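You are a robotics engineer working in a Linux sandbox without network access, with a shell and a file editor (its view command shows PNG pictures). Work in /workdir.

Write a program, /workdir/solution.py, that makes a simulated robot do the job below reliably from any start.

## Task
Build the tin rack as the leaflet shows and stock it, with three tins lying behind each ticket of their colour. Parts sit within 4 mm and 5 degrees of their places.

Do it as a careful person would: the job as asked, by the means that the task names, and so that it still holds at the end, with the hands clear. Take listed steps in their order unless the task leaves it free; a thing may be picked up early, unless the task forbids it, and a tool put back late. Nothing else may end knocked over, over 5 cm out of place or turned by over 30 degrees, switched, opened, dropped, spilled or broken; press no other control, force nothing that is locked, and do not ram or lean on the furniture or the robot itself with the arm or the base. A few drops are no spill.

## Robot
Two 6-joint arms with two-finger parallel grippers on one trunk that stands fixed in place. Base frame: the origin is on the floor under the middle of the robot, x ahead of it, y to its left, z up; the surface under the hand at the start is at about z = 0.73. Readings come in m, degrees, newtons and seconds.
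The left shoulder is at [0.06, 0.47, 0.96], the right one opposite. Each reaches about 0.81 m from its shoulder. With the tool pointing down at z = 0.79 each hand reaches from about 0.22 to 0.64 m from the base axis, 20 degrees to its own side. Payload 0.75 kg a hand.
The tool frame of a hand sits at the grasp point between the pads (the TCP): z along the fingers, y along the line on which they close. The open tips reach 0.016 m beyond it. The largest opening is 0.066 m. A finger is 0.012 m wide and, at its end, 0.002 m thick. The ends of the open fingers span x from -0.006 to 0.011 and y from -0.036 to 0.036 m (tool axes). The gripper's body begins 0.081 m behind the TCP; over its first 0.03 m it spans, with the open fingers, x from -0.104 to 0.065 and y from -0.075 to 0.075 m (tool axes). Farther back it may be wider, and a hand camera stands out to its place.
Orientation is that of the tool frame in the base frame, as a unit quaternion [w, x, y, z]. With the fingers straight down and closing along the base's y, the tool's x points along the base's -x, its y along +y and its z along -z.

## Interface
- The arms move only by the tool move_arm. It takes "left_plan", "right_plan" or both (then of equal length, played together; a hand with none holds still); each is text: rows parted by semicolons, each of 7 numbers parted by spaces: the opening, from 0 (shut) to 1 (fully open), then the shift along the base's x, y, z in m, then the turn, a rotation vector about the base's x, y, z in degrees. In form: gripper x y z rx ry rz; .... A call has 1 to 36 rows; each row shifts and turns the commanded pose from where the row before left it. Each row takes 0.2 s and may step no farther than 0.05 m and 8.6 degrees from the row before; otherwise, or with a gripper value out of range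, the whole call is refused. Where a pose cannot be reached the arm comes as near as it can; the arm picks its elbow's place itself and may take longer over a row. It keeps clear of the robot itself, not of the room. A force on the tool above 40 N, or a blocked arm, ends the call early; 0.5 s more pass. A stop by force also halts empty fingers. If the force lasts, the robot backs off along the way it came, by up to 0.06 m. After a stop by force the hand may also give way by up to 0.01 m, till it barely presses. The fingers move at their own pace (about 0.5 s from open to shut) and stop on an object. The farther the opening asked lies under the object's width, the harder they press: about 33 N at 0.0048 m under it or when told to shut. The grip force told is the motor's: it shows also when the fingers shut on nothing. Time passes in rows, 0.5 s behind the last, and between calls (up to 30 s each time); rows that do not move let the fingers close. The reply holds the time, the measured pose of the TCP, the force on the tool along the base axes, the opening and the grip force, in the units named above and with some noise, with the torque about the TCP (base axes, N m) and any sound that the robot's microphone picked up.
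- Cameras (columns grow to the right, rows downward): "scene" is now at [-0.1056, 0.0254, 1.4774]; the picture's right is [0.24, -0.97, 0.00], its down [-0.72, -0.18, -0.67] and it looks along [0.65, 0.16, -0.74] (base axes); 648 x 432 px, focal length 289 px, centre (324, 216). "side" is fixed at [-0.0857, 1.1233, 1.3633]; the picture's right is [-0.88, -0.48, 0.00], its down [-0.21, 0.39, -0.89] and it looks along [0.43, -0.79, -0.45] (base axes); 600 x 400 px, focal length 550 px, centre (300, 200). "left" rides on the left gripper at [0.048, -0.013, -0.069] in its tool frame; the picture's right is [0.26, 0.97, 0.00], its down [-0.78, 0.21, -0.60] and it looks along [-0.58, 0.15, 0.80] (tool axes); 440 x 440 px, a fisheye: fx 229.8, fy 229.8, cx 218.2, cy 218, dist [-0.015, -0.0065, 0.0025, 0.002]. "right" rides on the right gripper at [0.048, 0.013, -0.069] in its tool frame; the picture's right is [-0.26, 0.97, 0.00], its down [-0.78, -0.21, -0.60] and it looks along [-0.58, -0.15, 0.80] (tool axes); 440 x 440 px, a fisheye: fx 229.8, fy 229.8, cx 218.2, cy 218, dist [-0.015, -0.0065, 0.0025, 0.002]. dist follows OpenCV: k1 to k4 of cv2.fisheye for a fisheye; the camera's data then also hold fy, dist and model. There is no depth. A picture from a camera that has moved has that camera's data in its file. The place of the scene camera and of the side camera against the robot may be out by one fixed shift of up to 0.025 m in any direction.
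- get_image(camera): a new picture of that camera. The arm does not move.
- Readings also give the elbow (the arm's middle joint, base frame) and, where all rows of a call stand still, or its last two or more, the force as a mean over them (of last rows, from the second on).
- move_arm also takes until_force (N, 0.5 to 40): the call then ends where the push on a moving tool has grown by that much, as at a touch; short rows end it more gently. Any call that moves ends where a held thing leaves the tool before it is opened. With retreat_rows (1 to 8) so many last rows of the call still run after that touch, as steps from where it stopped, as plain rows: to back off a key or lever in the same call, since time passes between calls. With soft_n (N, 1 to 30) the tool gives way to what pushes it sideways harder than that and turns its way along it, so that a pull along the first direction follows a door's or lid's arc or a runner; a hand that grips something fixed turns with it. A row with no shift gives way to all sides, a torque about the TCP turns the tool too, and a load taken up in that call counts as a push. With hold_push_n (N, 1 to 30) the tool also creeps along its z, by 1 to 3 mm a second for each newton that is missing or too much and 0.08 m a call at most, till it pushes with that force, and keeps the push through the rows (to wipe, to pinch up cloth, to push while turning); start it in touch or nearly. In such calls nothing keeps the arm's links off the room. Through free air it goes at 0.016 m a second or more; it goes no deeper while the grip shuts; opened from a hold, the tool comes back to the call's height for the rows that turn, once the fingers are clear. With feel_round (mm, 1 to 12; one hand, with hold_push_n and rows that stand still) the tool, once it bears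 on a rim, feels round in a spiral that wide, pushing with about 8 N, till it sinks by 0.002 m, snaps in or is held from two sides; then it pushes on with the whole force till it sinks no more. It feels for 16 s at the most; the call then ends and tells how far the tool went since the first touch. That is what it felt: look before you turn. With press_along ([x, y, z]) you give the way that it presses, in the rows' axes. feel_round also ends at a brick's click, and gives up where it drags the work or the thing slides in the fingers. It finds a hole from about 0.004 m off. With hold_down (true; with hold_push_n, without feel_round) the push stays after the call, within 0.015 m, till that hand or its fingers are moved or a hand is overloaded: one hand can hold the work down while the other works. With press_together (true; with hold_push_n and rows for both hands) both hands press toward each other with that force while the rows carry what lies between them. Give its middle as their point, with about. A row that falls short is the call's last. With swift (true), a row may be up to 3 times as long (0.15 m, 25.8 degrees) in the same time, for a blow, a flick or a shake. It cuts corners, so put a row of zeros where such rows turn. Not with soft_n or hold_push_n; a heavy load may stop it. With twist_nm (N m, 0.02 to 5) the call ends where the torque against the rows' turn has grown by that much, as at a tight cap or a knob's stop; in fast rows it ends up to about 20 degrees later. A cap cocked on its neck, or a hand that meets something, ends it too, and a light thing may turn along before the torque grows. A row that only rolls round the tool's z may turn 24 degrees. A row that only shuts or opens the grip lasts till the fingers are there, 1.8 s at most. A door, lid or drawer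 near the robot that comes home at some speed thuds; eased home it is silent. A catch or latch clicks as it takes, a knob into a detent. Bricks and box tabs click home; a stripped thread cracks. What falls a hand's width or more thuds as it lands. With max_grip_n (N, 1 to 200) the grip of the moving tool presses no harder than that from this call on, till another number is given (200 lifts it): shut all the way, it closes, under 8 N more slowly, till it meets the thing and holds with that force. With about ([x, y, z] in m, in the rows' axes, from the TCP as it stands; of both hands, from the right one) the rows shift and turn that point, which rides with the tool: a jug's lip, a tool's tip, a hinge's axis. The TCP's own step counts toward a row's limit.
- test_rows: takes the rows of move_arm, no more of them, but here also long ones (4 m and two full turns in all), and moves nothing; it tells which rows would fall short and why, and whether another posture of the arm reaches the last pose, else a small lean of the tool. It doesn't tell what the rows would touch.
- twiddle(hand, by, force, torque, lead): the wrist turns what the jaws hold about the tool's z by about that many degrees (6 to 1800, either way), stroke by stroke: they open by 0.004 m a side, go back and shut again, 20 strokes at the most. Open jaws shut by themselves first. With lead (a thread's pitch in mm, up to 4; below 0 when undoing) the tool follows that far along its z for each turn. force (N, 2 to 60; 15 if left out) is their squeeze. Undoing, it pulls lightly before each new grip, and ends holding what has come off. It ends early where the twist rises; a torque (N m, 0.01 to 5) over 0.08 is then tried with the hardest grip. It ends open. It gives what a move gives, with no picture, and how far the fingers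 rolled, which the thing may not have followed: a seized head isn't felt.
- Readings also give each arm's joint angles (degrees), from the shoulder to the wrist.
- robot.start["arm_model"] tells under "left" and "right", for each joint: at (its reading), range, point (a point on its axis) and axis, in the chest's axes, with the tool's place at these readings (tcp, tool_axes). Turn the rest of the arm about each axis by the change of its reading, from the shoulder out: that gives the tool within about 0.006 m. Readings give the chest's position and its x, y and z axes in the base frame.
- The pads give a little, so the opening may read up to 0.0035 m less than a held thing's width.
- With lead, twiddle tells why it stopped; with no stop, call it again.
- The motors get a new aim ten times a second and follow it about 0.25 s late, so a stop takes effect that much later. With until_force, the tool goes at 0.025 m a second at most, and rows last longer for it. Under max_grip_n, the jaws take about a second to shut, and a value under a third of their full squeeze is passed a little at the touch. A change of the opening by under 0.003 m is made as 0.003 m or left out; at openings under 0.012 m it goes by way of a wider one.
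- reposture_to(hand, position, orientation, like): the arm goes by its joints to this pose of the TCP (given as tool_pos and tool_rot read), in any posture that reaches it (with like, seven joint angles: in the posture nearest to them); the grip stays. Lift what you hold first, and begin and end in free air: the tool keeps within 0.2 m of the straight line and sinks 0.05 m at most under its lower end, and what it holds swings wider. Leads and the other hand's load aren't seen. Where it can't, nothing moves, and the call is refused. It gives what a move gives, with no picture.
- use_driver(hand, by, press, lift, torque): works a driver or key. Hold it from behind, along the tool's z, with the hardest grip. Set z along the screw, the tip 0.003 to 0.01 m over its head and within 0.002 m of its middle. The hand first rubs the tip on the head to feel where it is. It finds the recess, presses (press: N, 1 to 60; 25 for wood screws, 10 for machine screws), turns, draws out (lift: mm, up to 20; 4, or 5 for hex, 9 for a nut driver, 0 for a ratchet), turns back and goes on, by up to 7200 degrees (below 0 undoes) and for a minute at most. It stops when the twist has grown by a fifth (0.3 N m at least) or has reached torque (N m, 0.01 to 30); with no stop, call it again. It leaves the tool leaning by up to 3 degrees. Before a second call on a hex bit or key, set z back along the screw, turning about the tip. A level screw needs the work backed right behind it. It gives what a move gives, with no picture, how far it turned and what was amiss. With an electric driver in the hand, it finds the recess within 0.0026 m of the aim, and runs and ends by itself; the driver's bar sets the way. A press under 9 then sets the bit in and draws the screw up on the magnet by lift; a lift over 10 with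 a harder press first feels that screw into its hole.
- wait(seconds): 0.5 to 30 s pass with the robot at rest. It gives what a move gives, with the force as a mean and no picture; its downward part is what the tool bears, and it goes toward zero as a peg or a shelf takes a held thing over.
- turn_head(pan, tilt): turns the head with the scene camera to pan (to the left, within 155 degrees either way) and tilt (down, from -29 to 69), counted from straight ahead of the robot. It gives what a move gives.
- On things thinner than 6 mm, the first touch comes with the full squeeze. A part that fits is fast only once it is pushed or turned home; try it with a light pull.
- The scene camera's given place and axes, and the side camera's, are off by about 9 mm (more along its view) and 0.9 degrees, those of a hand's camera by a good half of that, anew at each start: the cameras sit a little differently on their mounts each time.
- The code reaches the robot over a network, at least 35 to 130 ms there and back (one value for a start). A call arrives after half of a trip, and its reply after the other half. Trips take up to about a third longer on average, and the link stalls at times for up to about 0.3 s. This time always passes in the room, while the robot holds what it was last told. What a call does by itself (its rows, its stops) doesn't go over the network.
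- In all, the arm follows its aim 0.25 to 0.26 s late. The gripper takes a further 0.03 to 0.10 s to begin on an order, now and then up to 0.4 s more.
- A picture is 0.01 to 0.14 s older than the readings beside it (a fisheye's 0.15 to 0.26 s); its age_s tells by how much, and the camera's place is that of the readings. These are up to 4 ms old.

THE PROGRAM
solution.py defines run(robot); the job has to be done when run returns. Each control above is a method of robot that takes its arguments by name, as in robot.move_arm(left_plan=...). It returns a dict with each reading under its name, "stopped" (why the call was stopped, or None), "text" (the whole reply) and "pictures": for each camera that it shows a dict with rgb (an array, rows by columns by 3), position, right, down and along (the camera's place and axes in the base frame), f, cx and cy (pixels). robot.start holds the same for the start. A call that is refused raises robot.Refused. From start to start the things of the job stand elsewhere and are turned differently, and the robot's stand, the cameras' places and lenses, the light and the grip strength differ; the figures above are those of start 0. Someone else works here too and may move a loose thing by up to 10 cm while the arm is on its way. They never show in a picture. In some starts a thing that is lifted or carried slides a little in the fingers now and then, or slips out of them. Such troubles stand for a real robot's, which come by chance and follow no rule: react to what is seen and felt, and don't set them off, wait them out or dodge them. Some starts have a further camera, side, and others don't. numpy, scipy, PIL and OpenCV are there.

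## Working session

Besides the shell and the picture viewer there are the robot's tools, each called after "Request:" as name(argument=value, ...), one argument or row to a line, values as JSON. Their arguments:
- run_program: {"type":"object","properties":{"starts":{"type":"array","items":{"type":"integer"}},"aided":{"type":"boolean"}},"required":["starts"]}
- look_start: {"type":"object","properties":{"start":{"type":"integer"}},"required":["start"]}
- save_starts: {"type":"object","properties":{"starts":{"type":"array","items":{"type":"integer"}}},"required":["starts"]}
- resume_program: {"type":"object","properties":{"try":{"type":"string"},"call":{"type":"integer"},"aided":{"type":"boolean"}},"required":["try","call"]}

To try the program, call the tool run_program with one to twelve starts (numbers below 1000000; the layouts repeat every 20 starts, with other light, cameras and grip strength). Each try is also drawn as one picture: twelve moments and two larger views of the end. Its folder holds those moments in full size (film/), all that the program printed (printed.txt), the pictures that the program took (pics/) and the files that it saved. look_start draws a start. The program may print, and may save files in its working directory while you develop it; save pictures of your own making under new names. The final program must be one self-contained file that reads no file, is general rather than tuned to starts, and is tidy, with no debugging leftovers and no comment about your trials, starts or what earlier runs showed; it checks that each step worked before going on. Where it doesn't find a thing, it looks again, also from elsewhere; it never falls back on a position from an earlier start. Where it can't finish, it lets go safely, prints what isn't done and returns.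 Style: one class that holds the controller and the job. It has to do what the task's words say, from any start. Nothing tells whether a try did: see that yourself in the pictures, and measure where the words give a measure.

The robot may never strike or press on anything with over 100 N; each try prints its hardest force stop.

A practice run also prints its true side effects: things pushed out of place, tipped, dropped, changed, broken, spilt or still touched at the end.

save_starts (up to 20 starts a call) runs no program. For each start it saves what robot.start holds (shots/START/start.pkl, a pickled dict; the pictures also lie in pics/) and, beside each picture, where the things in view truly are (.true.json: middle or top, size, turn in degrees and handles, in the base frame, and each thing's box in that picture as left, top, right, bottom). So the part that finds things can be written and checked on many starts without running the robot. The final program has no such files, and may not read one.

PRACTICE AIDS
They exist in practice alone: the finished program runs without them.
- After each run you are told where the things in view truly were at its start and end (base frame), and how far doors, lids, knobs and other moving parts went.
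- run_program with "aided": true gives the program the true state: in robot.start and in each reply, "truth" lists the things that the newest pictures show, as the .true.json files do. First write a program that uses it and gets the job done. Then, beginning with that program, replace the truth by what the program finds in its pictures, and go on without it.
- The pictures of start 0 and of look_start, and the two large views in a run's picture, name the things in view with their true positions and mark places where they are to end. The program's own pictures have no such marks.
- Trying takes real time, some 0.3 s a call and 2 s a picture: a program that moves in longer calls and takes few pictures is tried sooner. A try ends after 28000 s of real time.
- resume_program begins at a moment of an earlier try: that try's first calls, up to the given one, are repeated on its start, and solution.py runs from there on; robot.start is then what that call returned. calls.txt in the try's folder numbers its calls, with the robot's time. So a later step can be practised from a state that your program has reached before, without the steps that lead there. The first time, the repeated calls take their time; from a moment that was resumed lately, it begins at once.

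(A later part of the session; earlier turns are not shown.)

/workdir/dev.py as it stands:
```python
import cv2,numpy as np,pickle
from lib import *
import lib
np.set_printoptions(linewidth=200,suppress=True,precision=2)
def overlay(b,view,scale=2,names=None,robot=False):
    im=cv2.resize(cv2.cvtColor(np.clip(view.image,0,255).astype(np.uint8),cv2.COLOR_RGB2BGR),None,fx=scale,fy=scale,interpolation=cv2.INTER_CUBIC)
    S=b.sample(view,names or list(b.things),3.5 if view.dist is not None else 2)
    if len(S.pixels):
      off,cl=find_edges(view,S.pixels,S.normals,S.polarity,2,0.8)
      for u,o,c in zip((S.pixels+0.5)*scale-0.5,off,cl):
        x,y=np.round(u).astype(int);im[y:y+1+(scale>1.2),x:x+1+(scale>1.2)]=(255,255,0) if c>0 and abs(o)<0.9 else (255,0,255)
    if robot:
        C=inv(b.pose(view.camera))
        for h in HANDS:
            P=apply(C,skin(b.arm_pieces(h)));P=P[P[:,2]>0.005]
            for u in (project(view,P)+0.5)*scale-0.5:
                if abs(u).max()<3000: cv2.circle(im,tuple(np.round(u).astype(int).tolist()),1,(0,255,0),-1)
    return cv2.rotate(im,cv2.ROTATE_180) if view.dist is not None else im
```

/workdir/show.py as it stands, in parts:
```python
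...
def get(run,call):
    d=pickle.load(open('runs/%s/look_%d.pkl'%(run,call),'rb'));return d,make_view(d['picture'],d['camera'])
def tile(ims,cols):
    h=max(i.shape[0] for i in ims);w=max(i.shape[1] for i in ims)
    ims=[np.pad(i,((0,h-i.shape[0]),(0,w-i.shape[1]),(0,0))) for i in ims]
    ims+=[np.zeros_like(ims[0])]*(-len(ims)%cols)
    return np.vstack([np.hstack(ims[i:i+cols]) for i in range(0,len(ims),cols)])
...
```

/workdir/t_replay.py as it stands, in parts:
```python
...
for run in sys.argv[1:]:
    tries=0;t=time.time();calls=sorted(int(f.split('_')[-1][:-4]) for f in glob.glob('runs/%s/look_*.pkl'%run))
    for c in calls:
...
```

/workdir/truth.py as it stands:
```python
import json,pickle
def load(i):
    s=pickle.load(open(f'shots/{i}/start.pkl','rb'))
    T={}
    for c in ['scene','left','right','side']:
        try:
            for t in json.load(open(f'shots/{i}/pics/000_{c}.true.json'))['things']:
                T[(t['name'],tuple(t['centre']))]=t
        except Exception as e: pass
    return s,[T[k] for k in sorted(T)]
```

Request:
run_program(
  starts=[20,21,23,24,25,26,28,29,30,31,32,33],
)

```text
start 20: the program ran to its end; ended at 1156 s after 555 calls; force stops 0; side effects: none; picture: runs/016_start20/film.png
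truly, at the start (base frame, m): tin rack base middle [0.511, 0.098, 0.738], turned -92.0 degrees; ramp middle [0.36, 0.417, 0.763], turned 180.0 degrees; tomato ticket middle [0.438, 0.277, 0.752], turned 0.0 degrees; small tomato puree tin middle [0.437, -0.211, 0.761], turned -92.0 degrees; small tomato puree tin middle [0.356, -0.118, 0.761], turned -92.0 degrees; small tomato puree tin middle [0.518, -0.304, 0.761], turned -92.0 degrees; ramp middle [0.438, 0.417, 0.763], turned 180.0 degrees; peas ticket middle [0.516, 0.277, 0.752], turned 0.0 degrees; small garden pea tin middle [0.35, -0.298, 0.761], turned -92.0 degrees; small garden pea tin middle [0.524, -0.124, 0.761], turned -92.0 degrees; small garden pea tin middle [0.44, -0.121, 0.761], turned -92.0 degrees; ramp middle [0.516, 0.417, 0.763], turned 180.0 degrees; milk ticket middle [0.36, 0.277, 0.752], turned 0.0 degrees; small milk tin middle [0.521, -0.214, 0.761], turned -92.0 degrees; small milk tin middle [0.434, -0.301, 0.761], turned -92.0 degrees; small milk tin middle [0.353, -0.208, 0.761], turned -92.0 degrees
truly, at the end (base frame, m): tin rack base middle [0.51, 0.098, 0.738], turned -92.0 degrees; ramp middle [0.509, 0.017, 0.763], turned -92.0 degrees; tomato ticket middle [0.414, 0.183, 0.796], turned -92.0 degrees; small tomato puree tin middle [0.5, 0.18, 0.793], turned -92.0 degrees; small tomato puree tin middle [0.447, 0.182, 0.784], turned -92.0 degrees; small tomato puree tin middle [0.553, 0.178, 0.803], turned -92.0 degrees; ramp middle [0.515, 0.179, 0.763], turned -92.0 degrees; peas ticket middle [0.41, 0.102, 0.796], turned -92.0 degrees; small garden pea tin middle [0.443, 0.1, 0.784], turned -92.0 degrees; small garden pea tin middle [0.549, 0.098, 0.803], turned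 -92.0 degrees; small garden pea tin middle [0.496, 0.098, 0.793], turned -92.0 degrees; ramp middle [0.512, 0.098, 0.763], turned -92.0 degrees; milk ticket middle [0.408, 0.02, 0.796], turned 88.0 degrees; small milk tin middle [0.494, 0.017, 0.793], turned -92.0 degrees; small milk tin middle [0.441, 0.017, 0.784], turned -92.0 degrees; small milk tin middle [0.547, 0.016, 0.803], turned -92.0 degrees
all done
cpu 150 pics 193 DROP ramp 3@30 slip ramp 3@32 search ramp 3@37 DROP ticket 5@228 slip ticket 5@230 search ticket 5@235 DROP tin 13@519 slip tin 13@521 search tin 13@526

start 21: the program ran to its end; ended at 472 s after 149 calls; force stops 0; side effects: none; picture: runs/016_start21/film.png
truly, at the start (base frame, m): tin rack base middle [0.437, 0.041, 0.738], turned -86.0 degrees; ramp middle [0.31, 0.367, 0.763], turned 180.0 degrees; tomato ticket middle [0.388, 0.227, 0.752], turned 0.0 degrees; small tomato puree tin middle [0.386, -0.292, 0.761], turned -92.0 degrees; small tomato puree tin middle [0.306, -0.199, 0.761], turned -92.0 degrees; small tomato puree tin middle [0.467, -0.385, 0.761], turned -92.0 degrees; ramp middle [0.388, 0.367, 0.763], turned 180.0 degrees; peas ticket middle [0.466, 0.227, 0.752], turned 0.0 degrees; small garden pea tin middle [0.299, -0.379, 0.761], turned -92.0 degrees; small garden pea tin middle [0.474, -0.205, 0.761], turned -92.0 degrees; small garden pea tin middle [0.39, -0.202, 0.761], turned -92.0 degrees; ramp middle [0.466, 0.367, 0.763], turned 180.0 degrees; milk ticket middle [0.31, 0.227, 0.752], turned 0.0 degrees; small milk tin middle [0.47, -0.295, 0.761], turned -92.0 degrees; small milk tin middle [0.383, -0.382, 0.761], turned -92.0 degrees; small milk tin middle [0.302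, -0.289, 0.761], turned -92.0 degrees
truly, at the end (base frame, m): tin rack base middle [0.437, 0.041, 0.738], turned -86.0 degrees; ramp middle [0.434, 0.122, 0.763], turned -86.0 degrees; tomato ticket middle [0.359, 0.236, 0.752], turned -5.0 degrees; small tomato puree tin middle [0.386, -0.292, 0.761], turned -92.0 degrees; small tomato puree tin middle [0.306, -0.199, 0.761], turned -92.0 degrees; small tomato puree tin middle [0.467, -0.385, 0.761], turned -92.0 degrees; ramp middle [0.445, -0.04, 0.763], turned -86.0 degrees; peas ticket middle [0.47, 0.232, 0.752], turned -1.0 degrees; small garden pea tin middle [0.299, -0.379, 0.761], turned -92.0 degrees; small garden pea tin middle [0.474, -0.205, 0.761], turned -92.0 degrees; small garden pea tin middle [0.39, -0.202, 0.761], turned -92.0 degrees; ramp middle [0.415, 0.219, 0.77], turned 113.0 degrees; milk ticket middle [0.304, 0.237, 0.752], turned -1.0 degrees; small milk tin middle [0.47, -0.295, 0.761], turned -92.0 degrees; small milk tin middle [0.383, -0.382, 0.761], turned -92.0 degrees; small milk tin middle [0.302, -0.289, 0.761], turned -92.0 degrees
gave up: the ramp would not go into its place
cpu 204 pics 51 DROP ramp 4@70 slip ramp 4@72 search ramp 4@79 search ramp 4@90 search ramp 4@101 search ramp 4@112 search ramp 4@123 search ramp 4@134 search ramp 4@145

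start 23: the program ran to its end; ended at 897 s after 401 calls; force stops 0; side effects: none; picture: runs/016_start23/film.png
truly, at the start (base frame, m): tin rack base middle [0.482, 0.048, 0.738], turned -92.0 degrees; ramp middle [0.31, 0.367, 0.763], turned 180.0 degrees; tomato ticket middle [0.388, 0.227, 0.752], turned 0.0 degrees; small tomato puree tin middle [0.385, -0.261, 0.761], turned -90.0 degrees; small tomato puree tin middle [0.302, -0.171, 0.761], turned -90.0 degrees; small tomato puree tin middle [0.468, -0.352, 0.761], turned -90.0 degrees; ramp middle [0.388, 0.367, 0.763], turned 180.0 degrees; peas ticket middle [0.466, 0.227, 0.752], turned 0.0 degrees; small garden pea tin middle [0.3, -0.351, 0.761], turned -90.0 degrees; small garden pea tin middle [0.47, -0.172, 0.761], turned -90.0 degrees; small garden pea tin middle [0.386, -0.171, 0.761], turned -90.0 degrees; ramp middle [0.466, 0.367, 0.763], turned 180.0 degrees; milk ticket middle [0.31, 0.227, 0.752], turned 0.0 degrees; small milk tin middle [0.469, -0.262, 0.761], turned -90.0 degrees; small milk tin middle [0.384, -0.351, 0.761], turned -90.0 degrees; small milk tin middle [0.301, -0.261, 0.761], turned -90.0 degrees
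truly, at the end (base frame, m): tin rack base middle [0.482, 0.048, 0.738], turned -92.0 degrees; ramp middle [0.481, -0.033, 0.763], turned -92.0 degrees; tomato ticket middle [0.386, 0.132, 0.796], turned 88.0 degrees; small tomato puree tin middle [0.385, -0.261, 0.761], turned -90.0 degrees; small tomato puree tin middle [0.419, 0.134, 0.784], turned -92.0 degrees; small tomato puree tin middle [0.468, -0.352, 0.761], turned -90.0 degrees; ramp middle [0.487, 0.129, 0.763], turned -92.0 degrees; peas ticket middle [0.382, 0.052, 0.796], turned -92.0 degrees; small garden pea tin middle [0.3, -0.351, 0.761], turned -90.0 degrees; small garden pea tin middle [0.47, -0.172, 0.761], turned -90.0 degrees; small garden pea tin middle [0.416, 0.051, 0.784], turned -92.0 degrees; ramp middle [0.484, 0.048, 0.763], turned -92.0 degrees; milk ticket middle [0.379, -0.029, 0.796], turned -92.0 degrees; small milk tin middle [0.469, -0.262, 0.761], turned -90.0 degrees; small milk tin middle [0.413, -0.022, 0.792], turned 178.0 degrees; small milk tin middle [0.301, -0.261, 0.761], turned -90.0 degrees
gave up: the tin is not to be found
cpu 203 pics 151 DROP ramp 3@30 slip ramp 3@32 search ramp 3@37 DROP ticket 6@255 slip ticket 6@257 search ticket 6@265 DROP tin 17@332 slip tin 17@334 search tin 17@396 FAILED

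start 24: the program ran to its end; ended at 1047 s after 348 calls; force stops 0; side effects: none; picture: runs/016_start24/film.png
truly, at the start (base frame, m): tin rack base middle [0.501, 0.048, 0.738], turned -92.0 degrees; ramp middle [0.36, 0.367, 0.763], turned 180.0 degrees; tomato ticket middle [0.438, 0.227, 0.752], turned 0.0 degrees; small tomato puree tin middle [0.426, -0.253, 0.761], turned -91.0 degrees; small tomato puree tin middle [0.343, -0.162, 0.761], turned -91.0 degrees; small tomato puree tin middle [0.509, -0.344, 0.761], turned -91.0 degrees; ramp middle [0.438, 0.367, 0.763], turned 180.0 degrees; peas ticket middle [0.516, 0.227, 0.752], turned 0.0 degrees; small garden pea tin middle [0.341, -0.342, 0.761], turned -91.0 degrees; small garden pea tin middle [0.511, -0.164, 0.761], turned -91.0 degrees; small garden pea tin middle [0.427, -0.163, 0.761], turned -91.0 degrees; ramp middle [0.516, 0.367, 0.763], turned 180.0 degrees; milk ticket middle [0.36, 0.227, 0.752], turned 0.0 degrees; small milk tin middle [0.51, -0.254, 0.761], turned -91.0 degrees; small milk tin middle [0.425, -0.343, 0.761], turned -91.0 degrees; small milk tin middle [0.342, -0.252, 0.761], turned -91.0 degrees
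truly, at the end (base frame, m): tin rack base middle [0.501, 0.049, 0.738], turned -92.0 degrees; ramp middle [0.501, -0.032, 0.763], turned -92.0 degrees; tomato ticket middle [0.437, 0.227, 0.752], turned 0.0 degrees; small tomato puree tin middle [0.426, -0.253, 0.761], turned -91.0 degrees; small tomato puree tin middle [0.343, -0.162, 0.761], turned -91.0 degrees; small tomato puree tin middle [0.509, -0.344, 0.761], turned -91.0 degrees; ramp middle [0.507, 0.129, 0.763], turned -92.0 degrees; peas ticket middle [0.42, 0.148, 0.771], turned -92.0 degrees; small garden pea tin middle [0.341, -0.342, 0.761], turned -91.0 degrees; small garden pea tin middle [0.511, -0.164, 0.761], turned -91.0 degrees; small garden pea tin middle [0.427, -0.163, 0.761], turned -91.0 degrees; ramp middle [0.504, 0.048, 0.763], turned -92.0 degrees; milk ticket middle [0.4, -0.029, 0.796], turned -91.0 degrees; small milk tin middle [0.51, -0.254, 0.761], turned -91.0 degrees; small milk tin middle [0.425, -0.343, 0.761], turned -91.0 degrees; small milk tin middle [0.342, -0.252, 0.761], turned -91.0 degrees
gave up: no hand can bring the ticket to its place
cpu 395 pics 124 DROP ramp 4@73 slip ramp 4@75 search ramp 4@109 search ramp 4@122 search ramp 4@133 search ramp 4@148 DROP ticket 7@328 slip ticket 7@330 search ticket 7@343

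start 25: the program ran to its end; ended at 1048 s after 461 calls; force stops 0; side effects: none; picture: runs/016_start25/film.png
truly, at the start (base frame, m): tin rack base middle [0.452, 0.027, 0.738], turned -96.0 degrees; ramp middle [0.31, 0.367, 0.763], turned 180.0 degrees; tomato ticket middle [0.388, 0.227, 0.752], turned 0.0 degrees; small tomato puree tin middle [0.387, -0.289, 0.761], turned -93.0 degrees; small tomato puree tin middle [0.308, -0.195, 0.761], turned -93.0 degrees; small tomato puree tin middle [0.467, -0.383, 0.761], turned -93.0 degrees; ramp middle [0.388, 0.367, 0.763], turned 180.0 degrees; peas ticket middle [0.466, 0.227, 0.752], turned 0.0 degrees; small garden pea tin middle [0.299, -0.375, 0.761], turned -93.0 degrees; small garden pea tin middle [0.475, -0.203, 0.761], turned -93.0 degrees; small garden pea tin middle [0.392, -0.199, 0.761], turned -93.0 degrees; ramp middle [0.466, 0.367, 0.763], turned 180.0 degrees; milk ticket middle [0.31, 0.227, 0.752], turned 0.0 degrees; small milk tin middle [0.471, -0.293, 0.761], turned -93.0 degrees; small milk tin middle [0.383, -0.379, 0.761], turned -93.0 degrees; small milk tin middle [0.303, -0.285, 0.761], turned -93.0 degrees
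truly, at the end (base frame, m): tin rack base middle [0.452, 0.027, 0.738], turned -96.0 degrees; ramp middle [0.446, -0.053, 0.763], turned -96.0 degrees; tomato ticket middle [0.361, 0.117, 0.796], turned -96.0 degrees; small tomato puree tin middle [0.447, 0.107, 0.793], turned -96.0 degrees; small tomato puree tin middle [0.308, -0.195, 0.761], turned -93.0 degrees; small tomato puree tin middle [0.394, 0.112, 0.784], turned -96.0 degrees; ramp middle [0.462, 0.107, 0.763], turned -96.0 degrees; peas ticket middle [0.354, 0.038, 0.796], turned -96.0 degrees; small garden pea tin middle [0.299, -0.375, 0.761], turned -93.0 degrees; small garden pea tin middle [0.432, -0.064, 0.811], turned -3.0 degrees; small garden pea tin middle [0.386, 0.031, 0.784], turned -96.0 degrees; ramp middle [0.455, 0.027, 0.763], turned -96.0 degrees; milk ticket middle [0.345, -0.044, 0.796], turned -96.0 degrees; small milk tin middle [0.471, -0.293, 0.761], turned -93.0 degrees; small milk tin middle [0.378, -0.046, 0.784], turned -96.0 degrees; small milk tin middle [0.303, -0.285, 0.761], turned -93.0 degrees
gave up: the tin is not to be found
cpu 232 pics 172 DROP ramp 2@51 slip ramp 2@53 search ramp 2@60 DROP ticket 6@257 slip ticket 6@259 search ticket 6@271 DROP tin 18@391 slip tin 18@393 search tin 18@456 FAILED

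start 26: the program ran to its end; ended at 599 s after 262 calls; force stops 0; side effects: none; picture: runs/016_start26/film.png
truly, at the start (base frame, m): tin rack base middle [0.466, -0.054, 0.738], turned -92.0 degrees; ramp middle [0.31, 0.267, 0.763], turned 180.0 degrees; tomato ticket middle [0.388, 0.127, 0.752], turned 0.0 degrees; small tomato puree tin middle [0.39, -0.367, 0.761], turned -91.0 degrees; small tomato puree tin middle [0.308, -0.275, 0.761], turned -91.0 degrees; small tomato puree tin middle [0.472, -0.459, 0.761], turned -91.0 degrees; ramp middle [0.388, 0.267, 0.763], turned 180.0 degrees; peas ticket middle [0.466, 0.127, 0.752], turned 0.0 degrees; small garden pea tin middle [0.304, -0.455, 0.761], turned -91.0 degrees; small garden pea tin middle [0.476, -0.279, 0.761], turned -91.0 degrees; small garden pea tin middle [0.392, -0.277, 0.761], turned -91.0 degrees; ramp middle [0.466, 0.267, 0.763], turned 180.0 degrees; milk ticket middle [0.31, 0.127, 0.752], turned 0.0 degrees; small milk tin middle [0.474, -0.369, 0.761], turned -91.0 degrees; small milk tin middle [0.388, -0.457, 0.761], turned -91.0 degrees; small milk tin middle [0.306, -0.365, 0.761], turned -91.0 degrees
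truly, at the end (base frame, m): tin rack base middle [0.466, -0.054, 0.738], turned -92.0 degrees; ramp middle [0.469, -0.054, 0.763], turned -92.0 degrees; tomato ticket middle [0.398, 0.128, 0.752], turned 1.0 degrees; small tomato puree tin middle [0.39, -0.367, 0.761], turned -91.0 degrees; small tomato puree tin middle [0.308, -0.275, 0.761], turned -91.0 degrees; small tomato puree tin middle [0.472, -0.459, 0.761], turned -91.0 degrees; ramp middle [0.465, -0.136, 0.763], turned -92.0 degrees; peas ticket middle [0.465, 0.127, 0.752], turned 0.0 degrees; small garden pea tin middle [0.304, -0.455, 0.761], turned -91.0 degrees; small garden pea tin middle [0.476, -0.279, 0.761], turned -91.0 degrees; small garden pea tin middle [0.392, -0.277, 0.761], turned -91.0 degrees; ramp middle [0.47, 0.027, 0.763], turned -92.0 degrees; milk ticket middle [0.326, 0.093, 0.739], turned 95.0 degrees; small milk tin middle [0.474, -0.369, 0.761], turned -91.0 degrees; small milk tin middle [0.388, -0.457, 0.761], turned -91.0 degrees; small milk tin middle [0.306, -0.365, 0.761], turned -91.0 degrees
gave up: no hand can bring the ticket to its place
cpu 112 pics 97 DROP ramp 3@61 slip ramp 3@63 search ramp 3@68 search ticket 5@235 DROP ticket 5@242 slip ticket 5@244 search ticket 5@257

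start 28: the program ran to its end; ended at 1213 s after 548 calls; force stops 0; side effects: none; picture: runs/016_start28/film.png
truly, at the start (base frame, m): tin rack base middle [0.489, 0.031, 0.738], turned -89.0 degrees; ramp middle [0.31, 0.367, 0.763], turned 180.0 degrees; tomato ticket middle [0.388, 0.227, 0.752], turned 0.0 degrees; small tomato puree tin middle [0.388, -0.271, 0.761], turned -88.0 degrees; small tomato puree tin middle [0.3, -0.184, 0.761], turned -88.0 degrees; small tomato puree tin middle [0.475, -0.357, 0.761], turned -88.0 degrees; ramp middle [0.388, 0.367, 0.763], turned 180.0 degrees; peas ticket middle [0.466, 0.227, 0.752], turned 0.0 degrees; small garden pea tin middle [0.308, -0.364, 0.761], turned -88.0 degrees; small garden pea tin middle [0.468, -0.177, 0.761], turned -88.0 degrees; small garden pea tin middle [0.384, -0.181, 0.761], turned -88.0 degrees; ramp middle [0.466, 0.367, 0.763], turned 180.0 degrees; milk ticket middle [0.31, 0.227, 0.752], turned 0.0 degrees; small milk tin middle [0.472, -0.267, 0.761], turned -88.0 degrees; small milk tin middle [0.391, -0.361, 0.761], turned -88.0 degrees; small milk tin middle [0.304, -0.274, 0.761], turned -88.0 degrees
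truly, at the end (base frame, m): tin rack base middle [0.489, 0.031, 0.738], turned -89.0 degrees; ramp middle [0.493, -0.049, 0.763], turned -89.0 degrees; tomato ticket middle [0.389, 0.111, 0.796], turned 91.0 degrees; small tomato puree tin middle [0.475, 0.11, 0.793], turned -89.0 degrees; small tomato puree tin middle [0.422, 0.111, 0.784], turned -89.0 degrees; small tomato puree tin middle [0.528, 0.115, 0.803], turned -89.0 degrees; ramp middle [0.49, 0.112, 0.763], turned -89.0 degrees; peas ticket middle [0.39, 0.031, 0.796], turned -89.0 degrees; small garden pea tin middle [0.529, 0.03, 0.803], turned -89.0 degrees; small garden pea tin middle [0.476, 0.029, 0.793], turned -89.0 degrees; small garden pea tin middle [0.423, 0.03, 0.784], turned -89.0 degrees; ramp middle [0.491, 0.031, 0.763], turned -89.0 degrees; milk ticket middle [0.391, -0.05, 0.796], turned -89.0 degrees; small milk tin middle [0.531, -0.05, 0.803], turned -89.0 degrees; small milk tin middle [0.478, -0.05, 0.793], turned 91.0 degrees; small milk tin middle [0.425, -0.051, 0.784], turned -89.0 degrees
all done
cpu 235 pics 190 DROP ramp 4@84 slip ramp 4@86 search ramp 4@91 search divider 9@118 DROP ticket 6@273 slip ticket 6@275 search ticket 6@281 slip tin 13@360 search tin 13@365 DROP tin 17@441 slip tin 17@443 search tin 17@449

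start 29: the program ran to its end; ended at 1242 s after 447 calls; force stops 0; side effects: none; picture: runs/016_start29/film.png
truly, at the start (base frame, m): tin rack base middle [0.525, 0.09, 0.738], turned -90.0 degrees; ramp middle [0.36, 0.417, 0.763], turned 180.0 degrees; tomato ticket middle [0.438, 0.277, 0.752], turned 0.0 degrees; small tomato puree tin middle [0.429, -0.213, 0.761], turned -94.0 degrees; small tomato puree tin middle [0.35, -0.118, 0.761], turned -94.0 degrees; small tomato puree tin middle [0.507, -0.309, 0.761], turned -94.0 degrees; ramp middle [0.438, 0.417, 0.763], turned 180.0 degrees; peas ticket middle [0.516, 0.277, 0.752], turned 0.0 degrees; small garden pea tin middle [0.339, -0.298, 0.761], turned -94.0 degrees; small garden pea tin middle [0.518, -0.129, 0.761], turned -94.0 degrees; small garden pea tin middle [0.434, -0.124, 0.761], turned -94.0 degrees; ramp middle [0.516, 0.417, 0.763], turned 180.0 degrees; milk ticket middle [0.36, 0.277, 0.752], turned 0.0 degrees; small milk tin middle [0.512, -0.219, 0.761], turned -94.0 degrees; small milk tin middle [0.423, -0.303, 0.761], turned -94.0 degrees; small milk tin middle [0.345, -0.208, 0.761], turned -94.0 degrees
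truly, at the end (base frame, m): tin rack base middle [0.525, 0.09, 0.738], turned -90.0 degrees; ramp middle [0.527, 0.009, 0.763], turned -90.0 degrees; tomato ticket middle [0.438, 0.277, 0.752], turned 0.0 degrees; small tomato puree tin middle [0.429, -0.213, 0.761], turned -94.0 degrees; small tomato puree tin middle [0.35, -0.118, 0.761], turned -94.0 degrees; small tomato puree tin middle [0.507, -0.309, 0.761], turned -94.0 degrees; ramp middle [0.527, 0.171, 0.763], turned -90.0 degrees; peas ticket middle [0.516, 0.277, 0.752], turned 0.0 degrees; small garden pea tin middle [0.339, -0.298, 0.761], turned -94.0 degrees; small garden pea tin middle [0.518, -0.129, 0.761], turned -94.0 degrees; small garden pea tin middle [0.434, -0.124, 0.761], turned -94.0 degrees; ramp middle [0.528, 0.09, 0.763], turned -90.0 degrees; milk ticket middle [0.45, 0.104, 0.756], turned -90.0 degrees; small milk tin middle [0.512, -0.219, 0.761], turned -94.0 degrees; small milk tin middle [0.423, -0.303, 0.761], turned -94.0 degrees; small milk tin middle [0.345, -0.208, 0.761], turned -94.0 degrees
gave up: no hand can bring the ticket to its place
cpu 423 pics 185 DROP ramp 3@30 slip ramp 3@32 search ramp 3@37 DROP ticket 5@228 slip ticket 5@230 search ticket 5@289 search ticket 5@352 search ticket 5@371 search ticket 5@442

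start 30: the program ran to its end; ended at 936 s after 192 calls; force stops 0; side effects: none; picture: runs/016_start30/film.png
truly, at the start (base frame, m): tin rack base middle [0.448, 0.032, 0.738], turned -96.0 degrees; ramp middle [0.31, 0.367, 0.763], turned 180.0 degrees; tomato ticket middle [0.388, 0.227, 0.752], turned 0.0 degrees; small tomato puree tin middle [0.377, -0.277, 0.761], turned -90.0 degrees; small tomato puree tin middle [0.293, -0.187, 0.761], turned -90.0 degrees; small tomato puree tin middle [0.461, -0.367, 0.761], turned -90.0 degrees; ramp middle [0.388, 0.367, 0.763], turned 180.0 degrees; peas ticket middle [0.466, 0.227, 0.752], turned 0.0 degrees; small garden pea tin middle [0.293, -0.367, 0.761], turned -90.0 degrees; small garden pea tin middle [0.461, -0.187, 0.761], turned -90.0 degrees; small garden pea tin middle [0.377, -0.187, 0.761], turned -90.0 degrees; ramp middle [0.466, 0.367, 0.763], turned 180.0 degrees; milk ticket middle [0.31, 0.227, 0.752], turned 0.0 degrees; small milk tin middle [0.461, -0.277, 0.761], turned -90.0 degrees; small milk tin middle [0.377, -0.367, 0.761], turned -90.0 degrees; small milk tin middle [0.293, -0.277, 0.761], turned -90.0 degrees
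truly, at the end (base frame, m): tin rack base middle [0.448, 0.032, 0.738], turned -96.0 degrees; ramp middle [0.441, -0.049, 0.763], turned -96.0 degrees; tomato ticket middle [0.388, 0.227, 0.752], turned 0.0 degrees; small tomato puree tin middle [0.377, -0.277, 0.761], turned -90.0 degrees; small tomato puree tin middle [0.293, -0.187, 0.761], turned -90.0 degrees; small tomato puree tin middle [0.461, -0.367, 0.761], turned -90.0 degrees; ramp middle [0.459, 0.113, 0.763], turned -96.0 degrees; peas ticket middle [0.466, 0.227, 0.752], turned 0.0 degrees; small garden pea tin middle [0.293, -0.367, 0.761], turned -90.0 degrees; small garden pea tin middle [0.461, -0.187, 0.761], turned -90.0 degrees; small garden pea tin middle [0.377, -0.187, 0.761], turned -90.0 degrees; ramp middle [0.43, 0.009, 0.771], turned -107.0 degrees; milk ticket middle [0.31, 0.227, 0.752], turned 0.0 degrees; small milk tin middle [0.461, -0.277, 0.761], turned -90.0 degrees; small milk tin middle [0.377, -0.367, 0.761], turned -90.0 degrees; small milk tin middle [0.293, -0.277, 0.761], turned -90.0 degrees
gave up: the ramp would not go into its place
cpu 534 pics 77 DROP ramp 4@70 slip ramp 4@72 search ramp 4@82 search ramp 4@95 search ramp 4@139 search ramp 4@149 search ramp 4@161 search ramp 4@175 search ramp 4@188

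start 31: the program ran to its end; ended at 1230 s after 580 calls; force stops 0; side effects: none; picture: runs/016_start31/film.png
truly, at the start (base frame, m): tin rack base middle [0.512, 0.143, 0.738], turned -90.0 degrees; ramp middle [0.36, 0.467, 0.763], turned 180.0 degrees; tomato ticket middle [0.438, 0.327, 0.752], turned 0.0 degrees; small tomato puree tin middle [0.427, -0.172, 0.761], turned -92.0 degrees; small tomato puree tin middle [0.347, -0.079, 0.761], turned -92.0 degrees; small tomato puree tin middle [0.508, -0.265, 0.761], turned -92.0 degrees; ramp middle [0.438, 0.467, 0.763], turned 180.0 degrees; peas ticket middle [0.516, 0.327, 0.752], turned 0.0 degrees; small garden pea tin middle [0.34, -0.259, 0.761], turned -92.0 degrees; small garden pea tin middle [0.514, -0.085, 0.761], turned -92.0 degrees; small garden pea tin middle [0.43, -0.082, 0.761], turned -92.0 degrees; ramp middle [0.516, 0.467, 0.763], turned 180.0 degrees; milk ticket middle [0.36, 0.327, 0.752], turned 0.0 degrees; small milk tin middle [0.511, -0.175, 0.761], turned -92.0 degrees; small milk tin middle [0.424, -0.262, 0.761], turned -92.0 degrees; small milk tin middle [0.343, -0.169, 0.761], turned -92.0 degrees
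truly, at the end (base frame, m): tin rack base middle [0.511, 0.144, 0.738], turned -90.0 degrees; ramp middle [0.513, 0.144, 0.763], turned -90.0 degrees; tomato ticket middle [0.411, 0.225, 0.796], turned -90.0 degrees; small tomato puree tin middle [0.497, 0.223, 0.793], turned -90.0 degrees; small tomato puree tin middle [0.444, 0.225, 0.784], turned -90.0 degrees; small tomato puree tin middle [0.55, 0.225, 0.803], turned -90.0 degrees; ramp middle [0.513, 0.225, 0.763], turned -90.0 degrees; peas ticket middle [0.412, 0.144, 0.796], turned 90.0 degrees; small garden pea tin middle [0.497, 0.143, 0.793], turned -90.0 degrees; small garden pea tin middle [0.55, 0.145, 0.803], turned -90.0 degrees; small garden pea tin middle [0.444, 0.145, 0.784], turned -90.0 degrees; ramp middle [0.514, 0.063, 0.763], turned -90.0 degrees; milk ticket middle [0.412, 0.062, 0.796], turned -90.0 degrees; small milk tin middle [0.551, 0.066, 0.803], turned -90.0 degrees; small milk tin middle [0.498, 0.063, 0.793], turned -90.0 degrees; small milk tin middle [0.445, 0.063, 0.784], turned -90.0 degrees
all done
cpu 195 pics 200 DROP ramp 2@51 slip ramp 2@53 search ramp 2@58 slip ramp 2@64 search ramp 2@71 DROP ticket 7@256 slip ticket 7@258 search ticket 7@267 DROP tin 13@374 slip tin 13@376 search tin 13@382

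start 32: the program ran to its end; ended at 1111 s after 195 calls; force stops 0; side effects: none; picture: runs/016_start32/film.png
truly, at the start (base frame, m): tin rack base middle [0.514, 0.147, 0.738], turned -88.0 degrees; ramp middle [0.36, 0.467, 0.763], turned 180.0 degrees; tomato ticket middle [0.438, 0.327, 0.752], turned 0.0 degrees; small tomato puree tin middle [0.435, -0.167, 0.761], turned -87.0 degrees; small tomato puree tin middle [0.347, -0.081, 0.761], turned -87.0 degrees; small tomato puree tin middle [0.524, -0.253, 0.761], turned -87.0 degrees; ramp middle [0.438, 0.467, 0.763], turned 180.0 degrees; peas ticket middle [0.516, 0.327, 0.752], turned 0.0 degrees; small garden pea tin middle [0.356, -0.261, 0.761], turned -87.0 degrees; small garden pea tin middle [0.515, -0.073, 0.761], turned -87.0 degrees; small garden pea tin middle [0.431, -0.077, 0.761], turned -87.0 degrees; ramp middle [0.516, 0.467, 0.763], turned 180.0 degrees; milk ticket middle [0.36, 0.327, 0.752], turned 0.0 degrees; small milk tin middle [0.519, -0.163, 0.761], turned -87.0 degrees; small milk tin middle [0.44, -0.257, 0.761], turned -87.0 degrees; small milk tin middle [0.352, -0.171, 0.761], turned -87.0 degrees
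truly, at the end (base frame, m): tin rack base middle [0.513, 0.148, 0.738], turned -88.0 degrees; ramp middle [0.464, 0.35, 0.79], turned -128.0 degrees; tomato ticket middle [0.438, 0.325, 0.752], turned 0.0 degrees; small tomato puree tin middle [0.435, -0.167, 0.761], turned -87.0 degrees; small tomato puree tin middle [0.347, -0.081, 0.761], turned -87.0 degrees; small tomato puree tin middle [0.524, -0.253, 0.761], turned -87.0 degrees; ramp middle [0.515, 0.148, 0.763], turned -88.0 degrees; peas ticket middle [0.516, 0.325, 0.752], turned 0.0 degrees; small garden pea tin middle [0.356, -0.261, 0.761], turned -87.0 degrees; small garden pea tin middle [0.515, -0.073, 0.761], turned -87.0 degrees; small garden pea tin middle [0.431, -0.077, 0.761], turned -87.0 degrees; ramp middle [0.517, 0.468, 0.763], turned -180.0 degrees; milk ticket middle [0.36, 0.327, 0.752], turned 0.0 degrees; small milk tin middle [0.519, -0.163, 0.761], turned -87.0 degrees; small milk tin middle [0.44, -0.257, 0.761], turned -87.0 degrees; small milk tin middle [0.352, -0.171, 0.761], turned -87.0 degrees
gave up: the ramp is not to be found
cpu 714 pics 86 slip ramp 3@31 search ramp 3@36 DROP ramp 2@66 slip ramp 2@68 search ramp 2@190 FAILED

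start 33: the program ran to its end; ended at 1358 s after 517 calls; force stops 0; side effects: none; picture: runs/016_start33/film.png
truly, at the start (base frame, m): tin rack base middle [0.477, 0.015, 0.738], turned -92.0 degrees; ramp middle [0.31, 0.367, 0.763], turned 180.0 degrees; tomato ticket middle [0.388, 0.227, 0.752], turned 0.0 degrees; small tomato puree tin middle [0.387, -0.295, 0.761], turned -91.0 degrees; small tomato puree tin middle [0.305, -0.203, 0.761], turned -91.0 degrees; small tomato puree tin middle [0.469, -0.387, 0.761], turned -91.0 degrees; ramp middle [0.388, 0.367, 0.763], turned 180.0 degrees; peas ticket middle [0.466, 0.227, 0.752], turned 0.0 degrees; small garden pea tin middle [0.301, -0.383, 0.761], turned -91.0 degrees; small garden pea tin middle [0.473, -0.207, 0.761], turned -91.0 degrees; small garden pea tin middle [0.389, -0.205, 0.761], turned -91.0 degrees; ramp middle [0.466, 0.367, 0.763], turned 180.0 degrees; milk ticket middle [0.31, 0.227, 0.752], turned 0.0 degrees; small milk tin middle [0.471, -0.297, 0.761], turned -91.0 degrees; small milk tin middle [0.385, -0.385, 0.761], turned -91.0 degrees; small milk tin middle [0.303, -0.293, 0.761], turned -91.0 degrees
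truly, at the end (base frame, m): tin rack base middle [0.477, 0.015, 0.738], turned -92.0 degrees; ramp middle [0.482, 0.095, 0.763], turned -92.0 degrees; tomato ticket middle [0.381, 0.099, 0.798], turned -127.0 degrees; small tomato puree tin middle [0.471, -0.059, 0.812], turned 36.0 degrees; small tomato puree tin middle [0.305, -0.203, 0.761], turned -91.0 degrees; small tomato puree tin middle [0.413, 0.096, 0.784], turned -92.0 degrees; ramp middle [0.476, -0.066, 0.763], turned -92.0 degrees; peas ticket middle [0.378, 0.019, 0.796], turned -92.0 degrees; small garden pea tin middle [0.301, -0.383, 0.761], turned -91.0 degrees; small garden pea tin middle [0.473, -0.207, 0.761], turned -91.0 degrees; small garden pea tin middle [0.41, 0.017, 0.784], turned -92.0 degrees; ramp middle [0.479, 0.015, 0.763], turned -92.0 degrees; milk ticket middle [0.374, -0.062, 0.796], turned -92.0 degrees; small milk tin middle [0.471, -0.297, 0.761], turned -91.0 degrees; small milk tin middle [0.407, -0.065, 0.784], turned -92.0 degrees; small milk tin middle [0.303, -0.293, 0.761], turned -91.0 degrees
gave up: the tin is not to be found
cpu 449 pics 198 DROP ramp 3@30 slip ramp 3@32 search ramp 3@67 search divider 8@198 DROP ticket 6@309 slip ticket 6@311 search ticket 6@316 slip ticket 6@325 search ticket 6@353 DROP tin 16@448 slip tin 16@450 search tin 16@512 FAILED
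```

```bash
cd /workdir; export OMP_NUM_THREADS=1 OPENBLAS_NUM_THREADS=1; cat > t_raw.py <<'E'
import sys,glob
from show import *
ims=[]
for a in sys.argv[2:]:
    run,c=a.split(':');run='016_start'+run if '_' not in run else run
    cs=sorted(int(f.split('_')[-1][:-4]) for f in glob.glob('runs/%s/look_*.pkl'%run));c=min(k for k in cs if k>=int(c))
    d,v=get(run,c);s=float(sys.argv[1])
    im=cv2.resize(cv2.cvtColor(d['picture']['rgb'],cv2.COLOR_RGB2BGR),None,fx=s,fy=s,interpolation=cv2.INTER_CUBIC)
    if v.dist is not None: im=cv2.rotate(im,cv2.ROTATE_180)
    im=np.ascontiguousarray(im);cv2.putText(im,'%s:%d'%(run[4:],c),(3,18),0,0.6,(255,255,255),2);ims.append(im)
cv2.imwrite('v/s.png',tile(ims,max(1,min(len(ims),int(1800/ims[0].shape[1])))))
E
python t_raw.py 1 21:74 21:78 30:74 30:80 32:70 32:74 23:336 23:340 25:395 25:399 33:452 33:456 24:333 24:342 26:247 26:256 29:232 29:370 29:441 24:77
```

```text
(no output)
```

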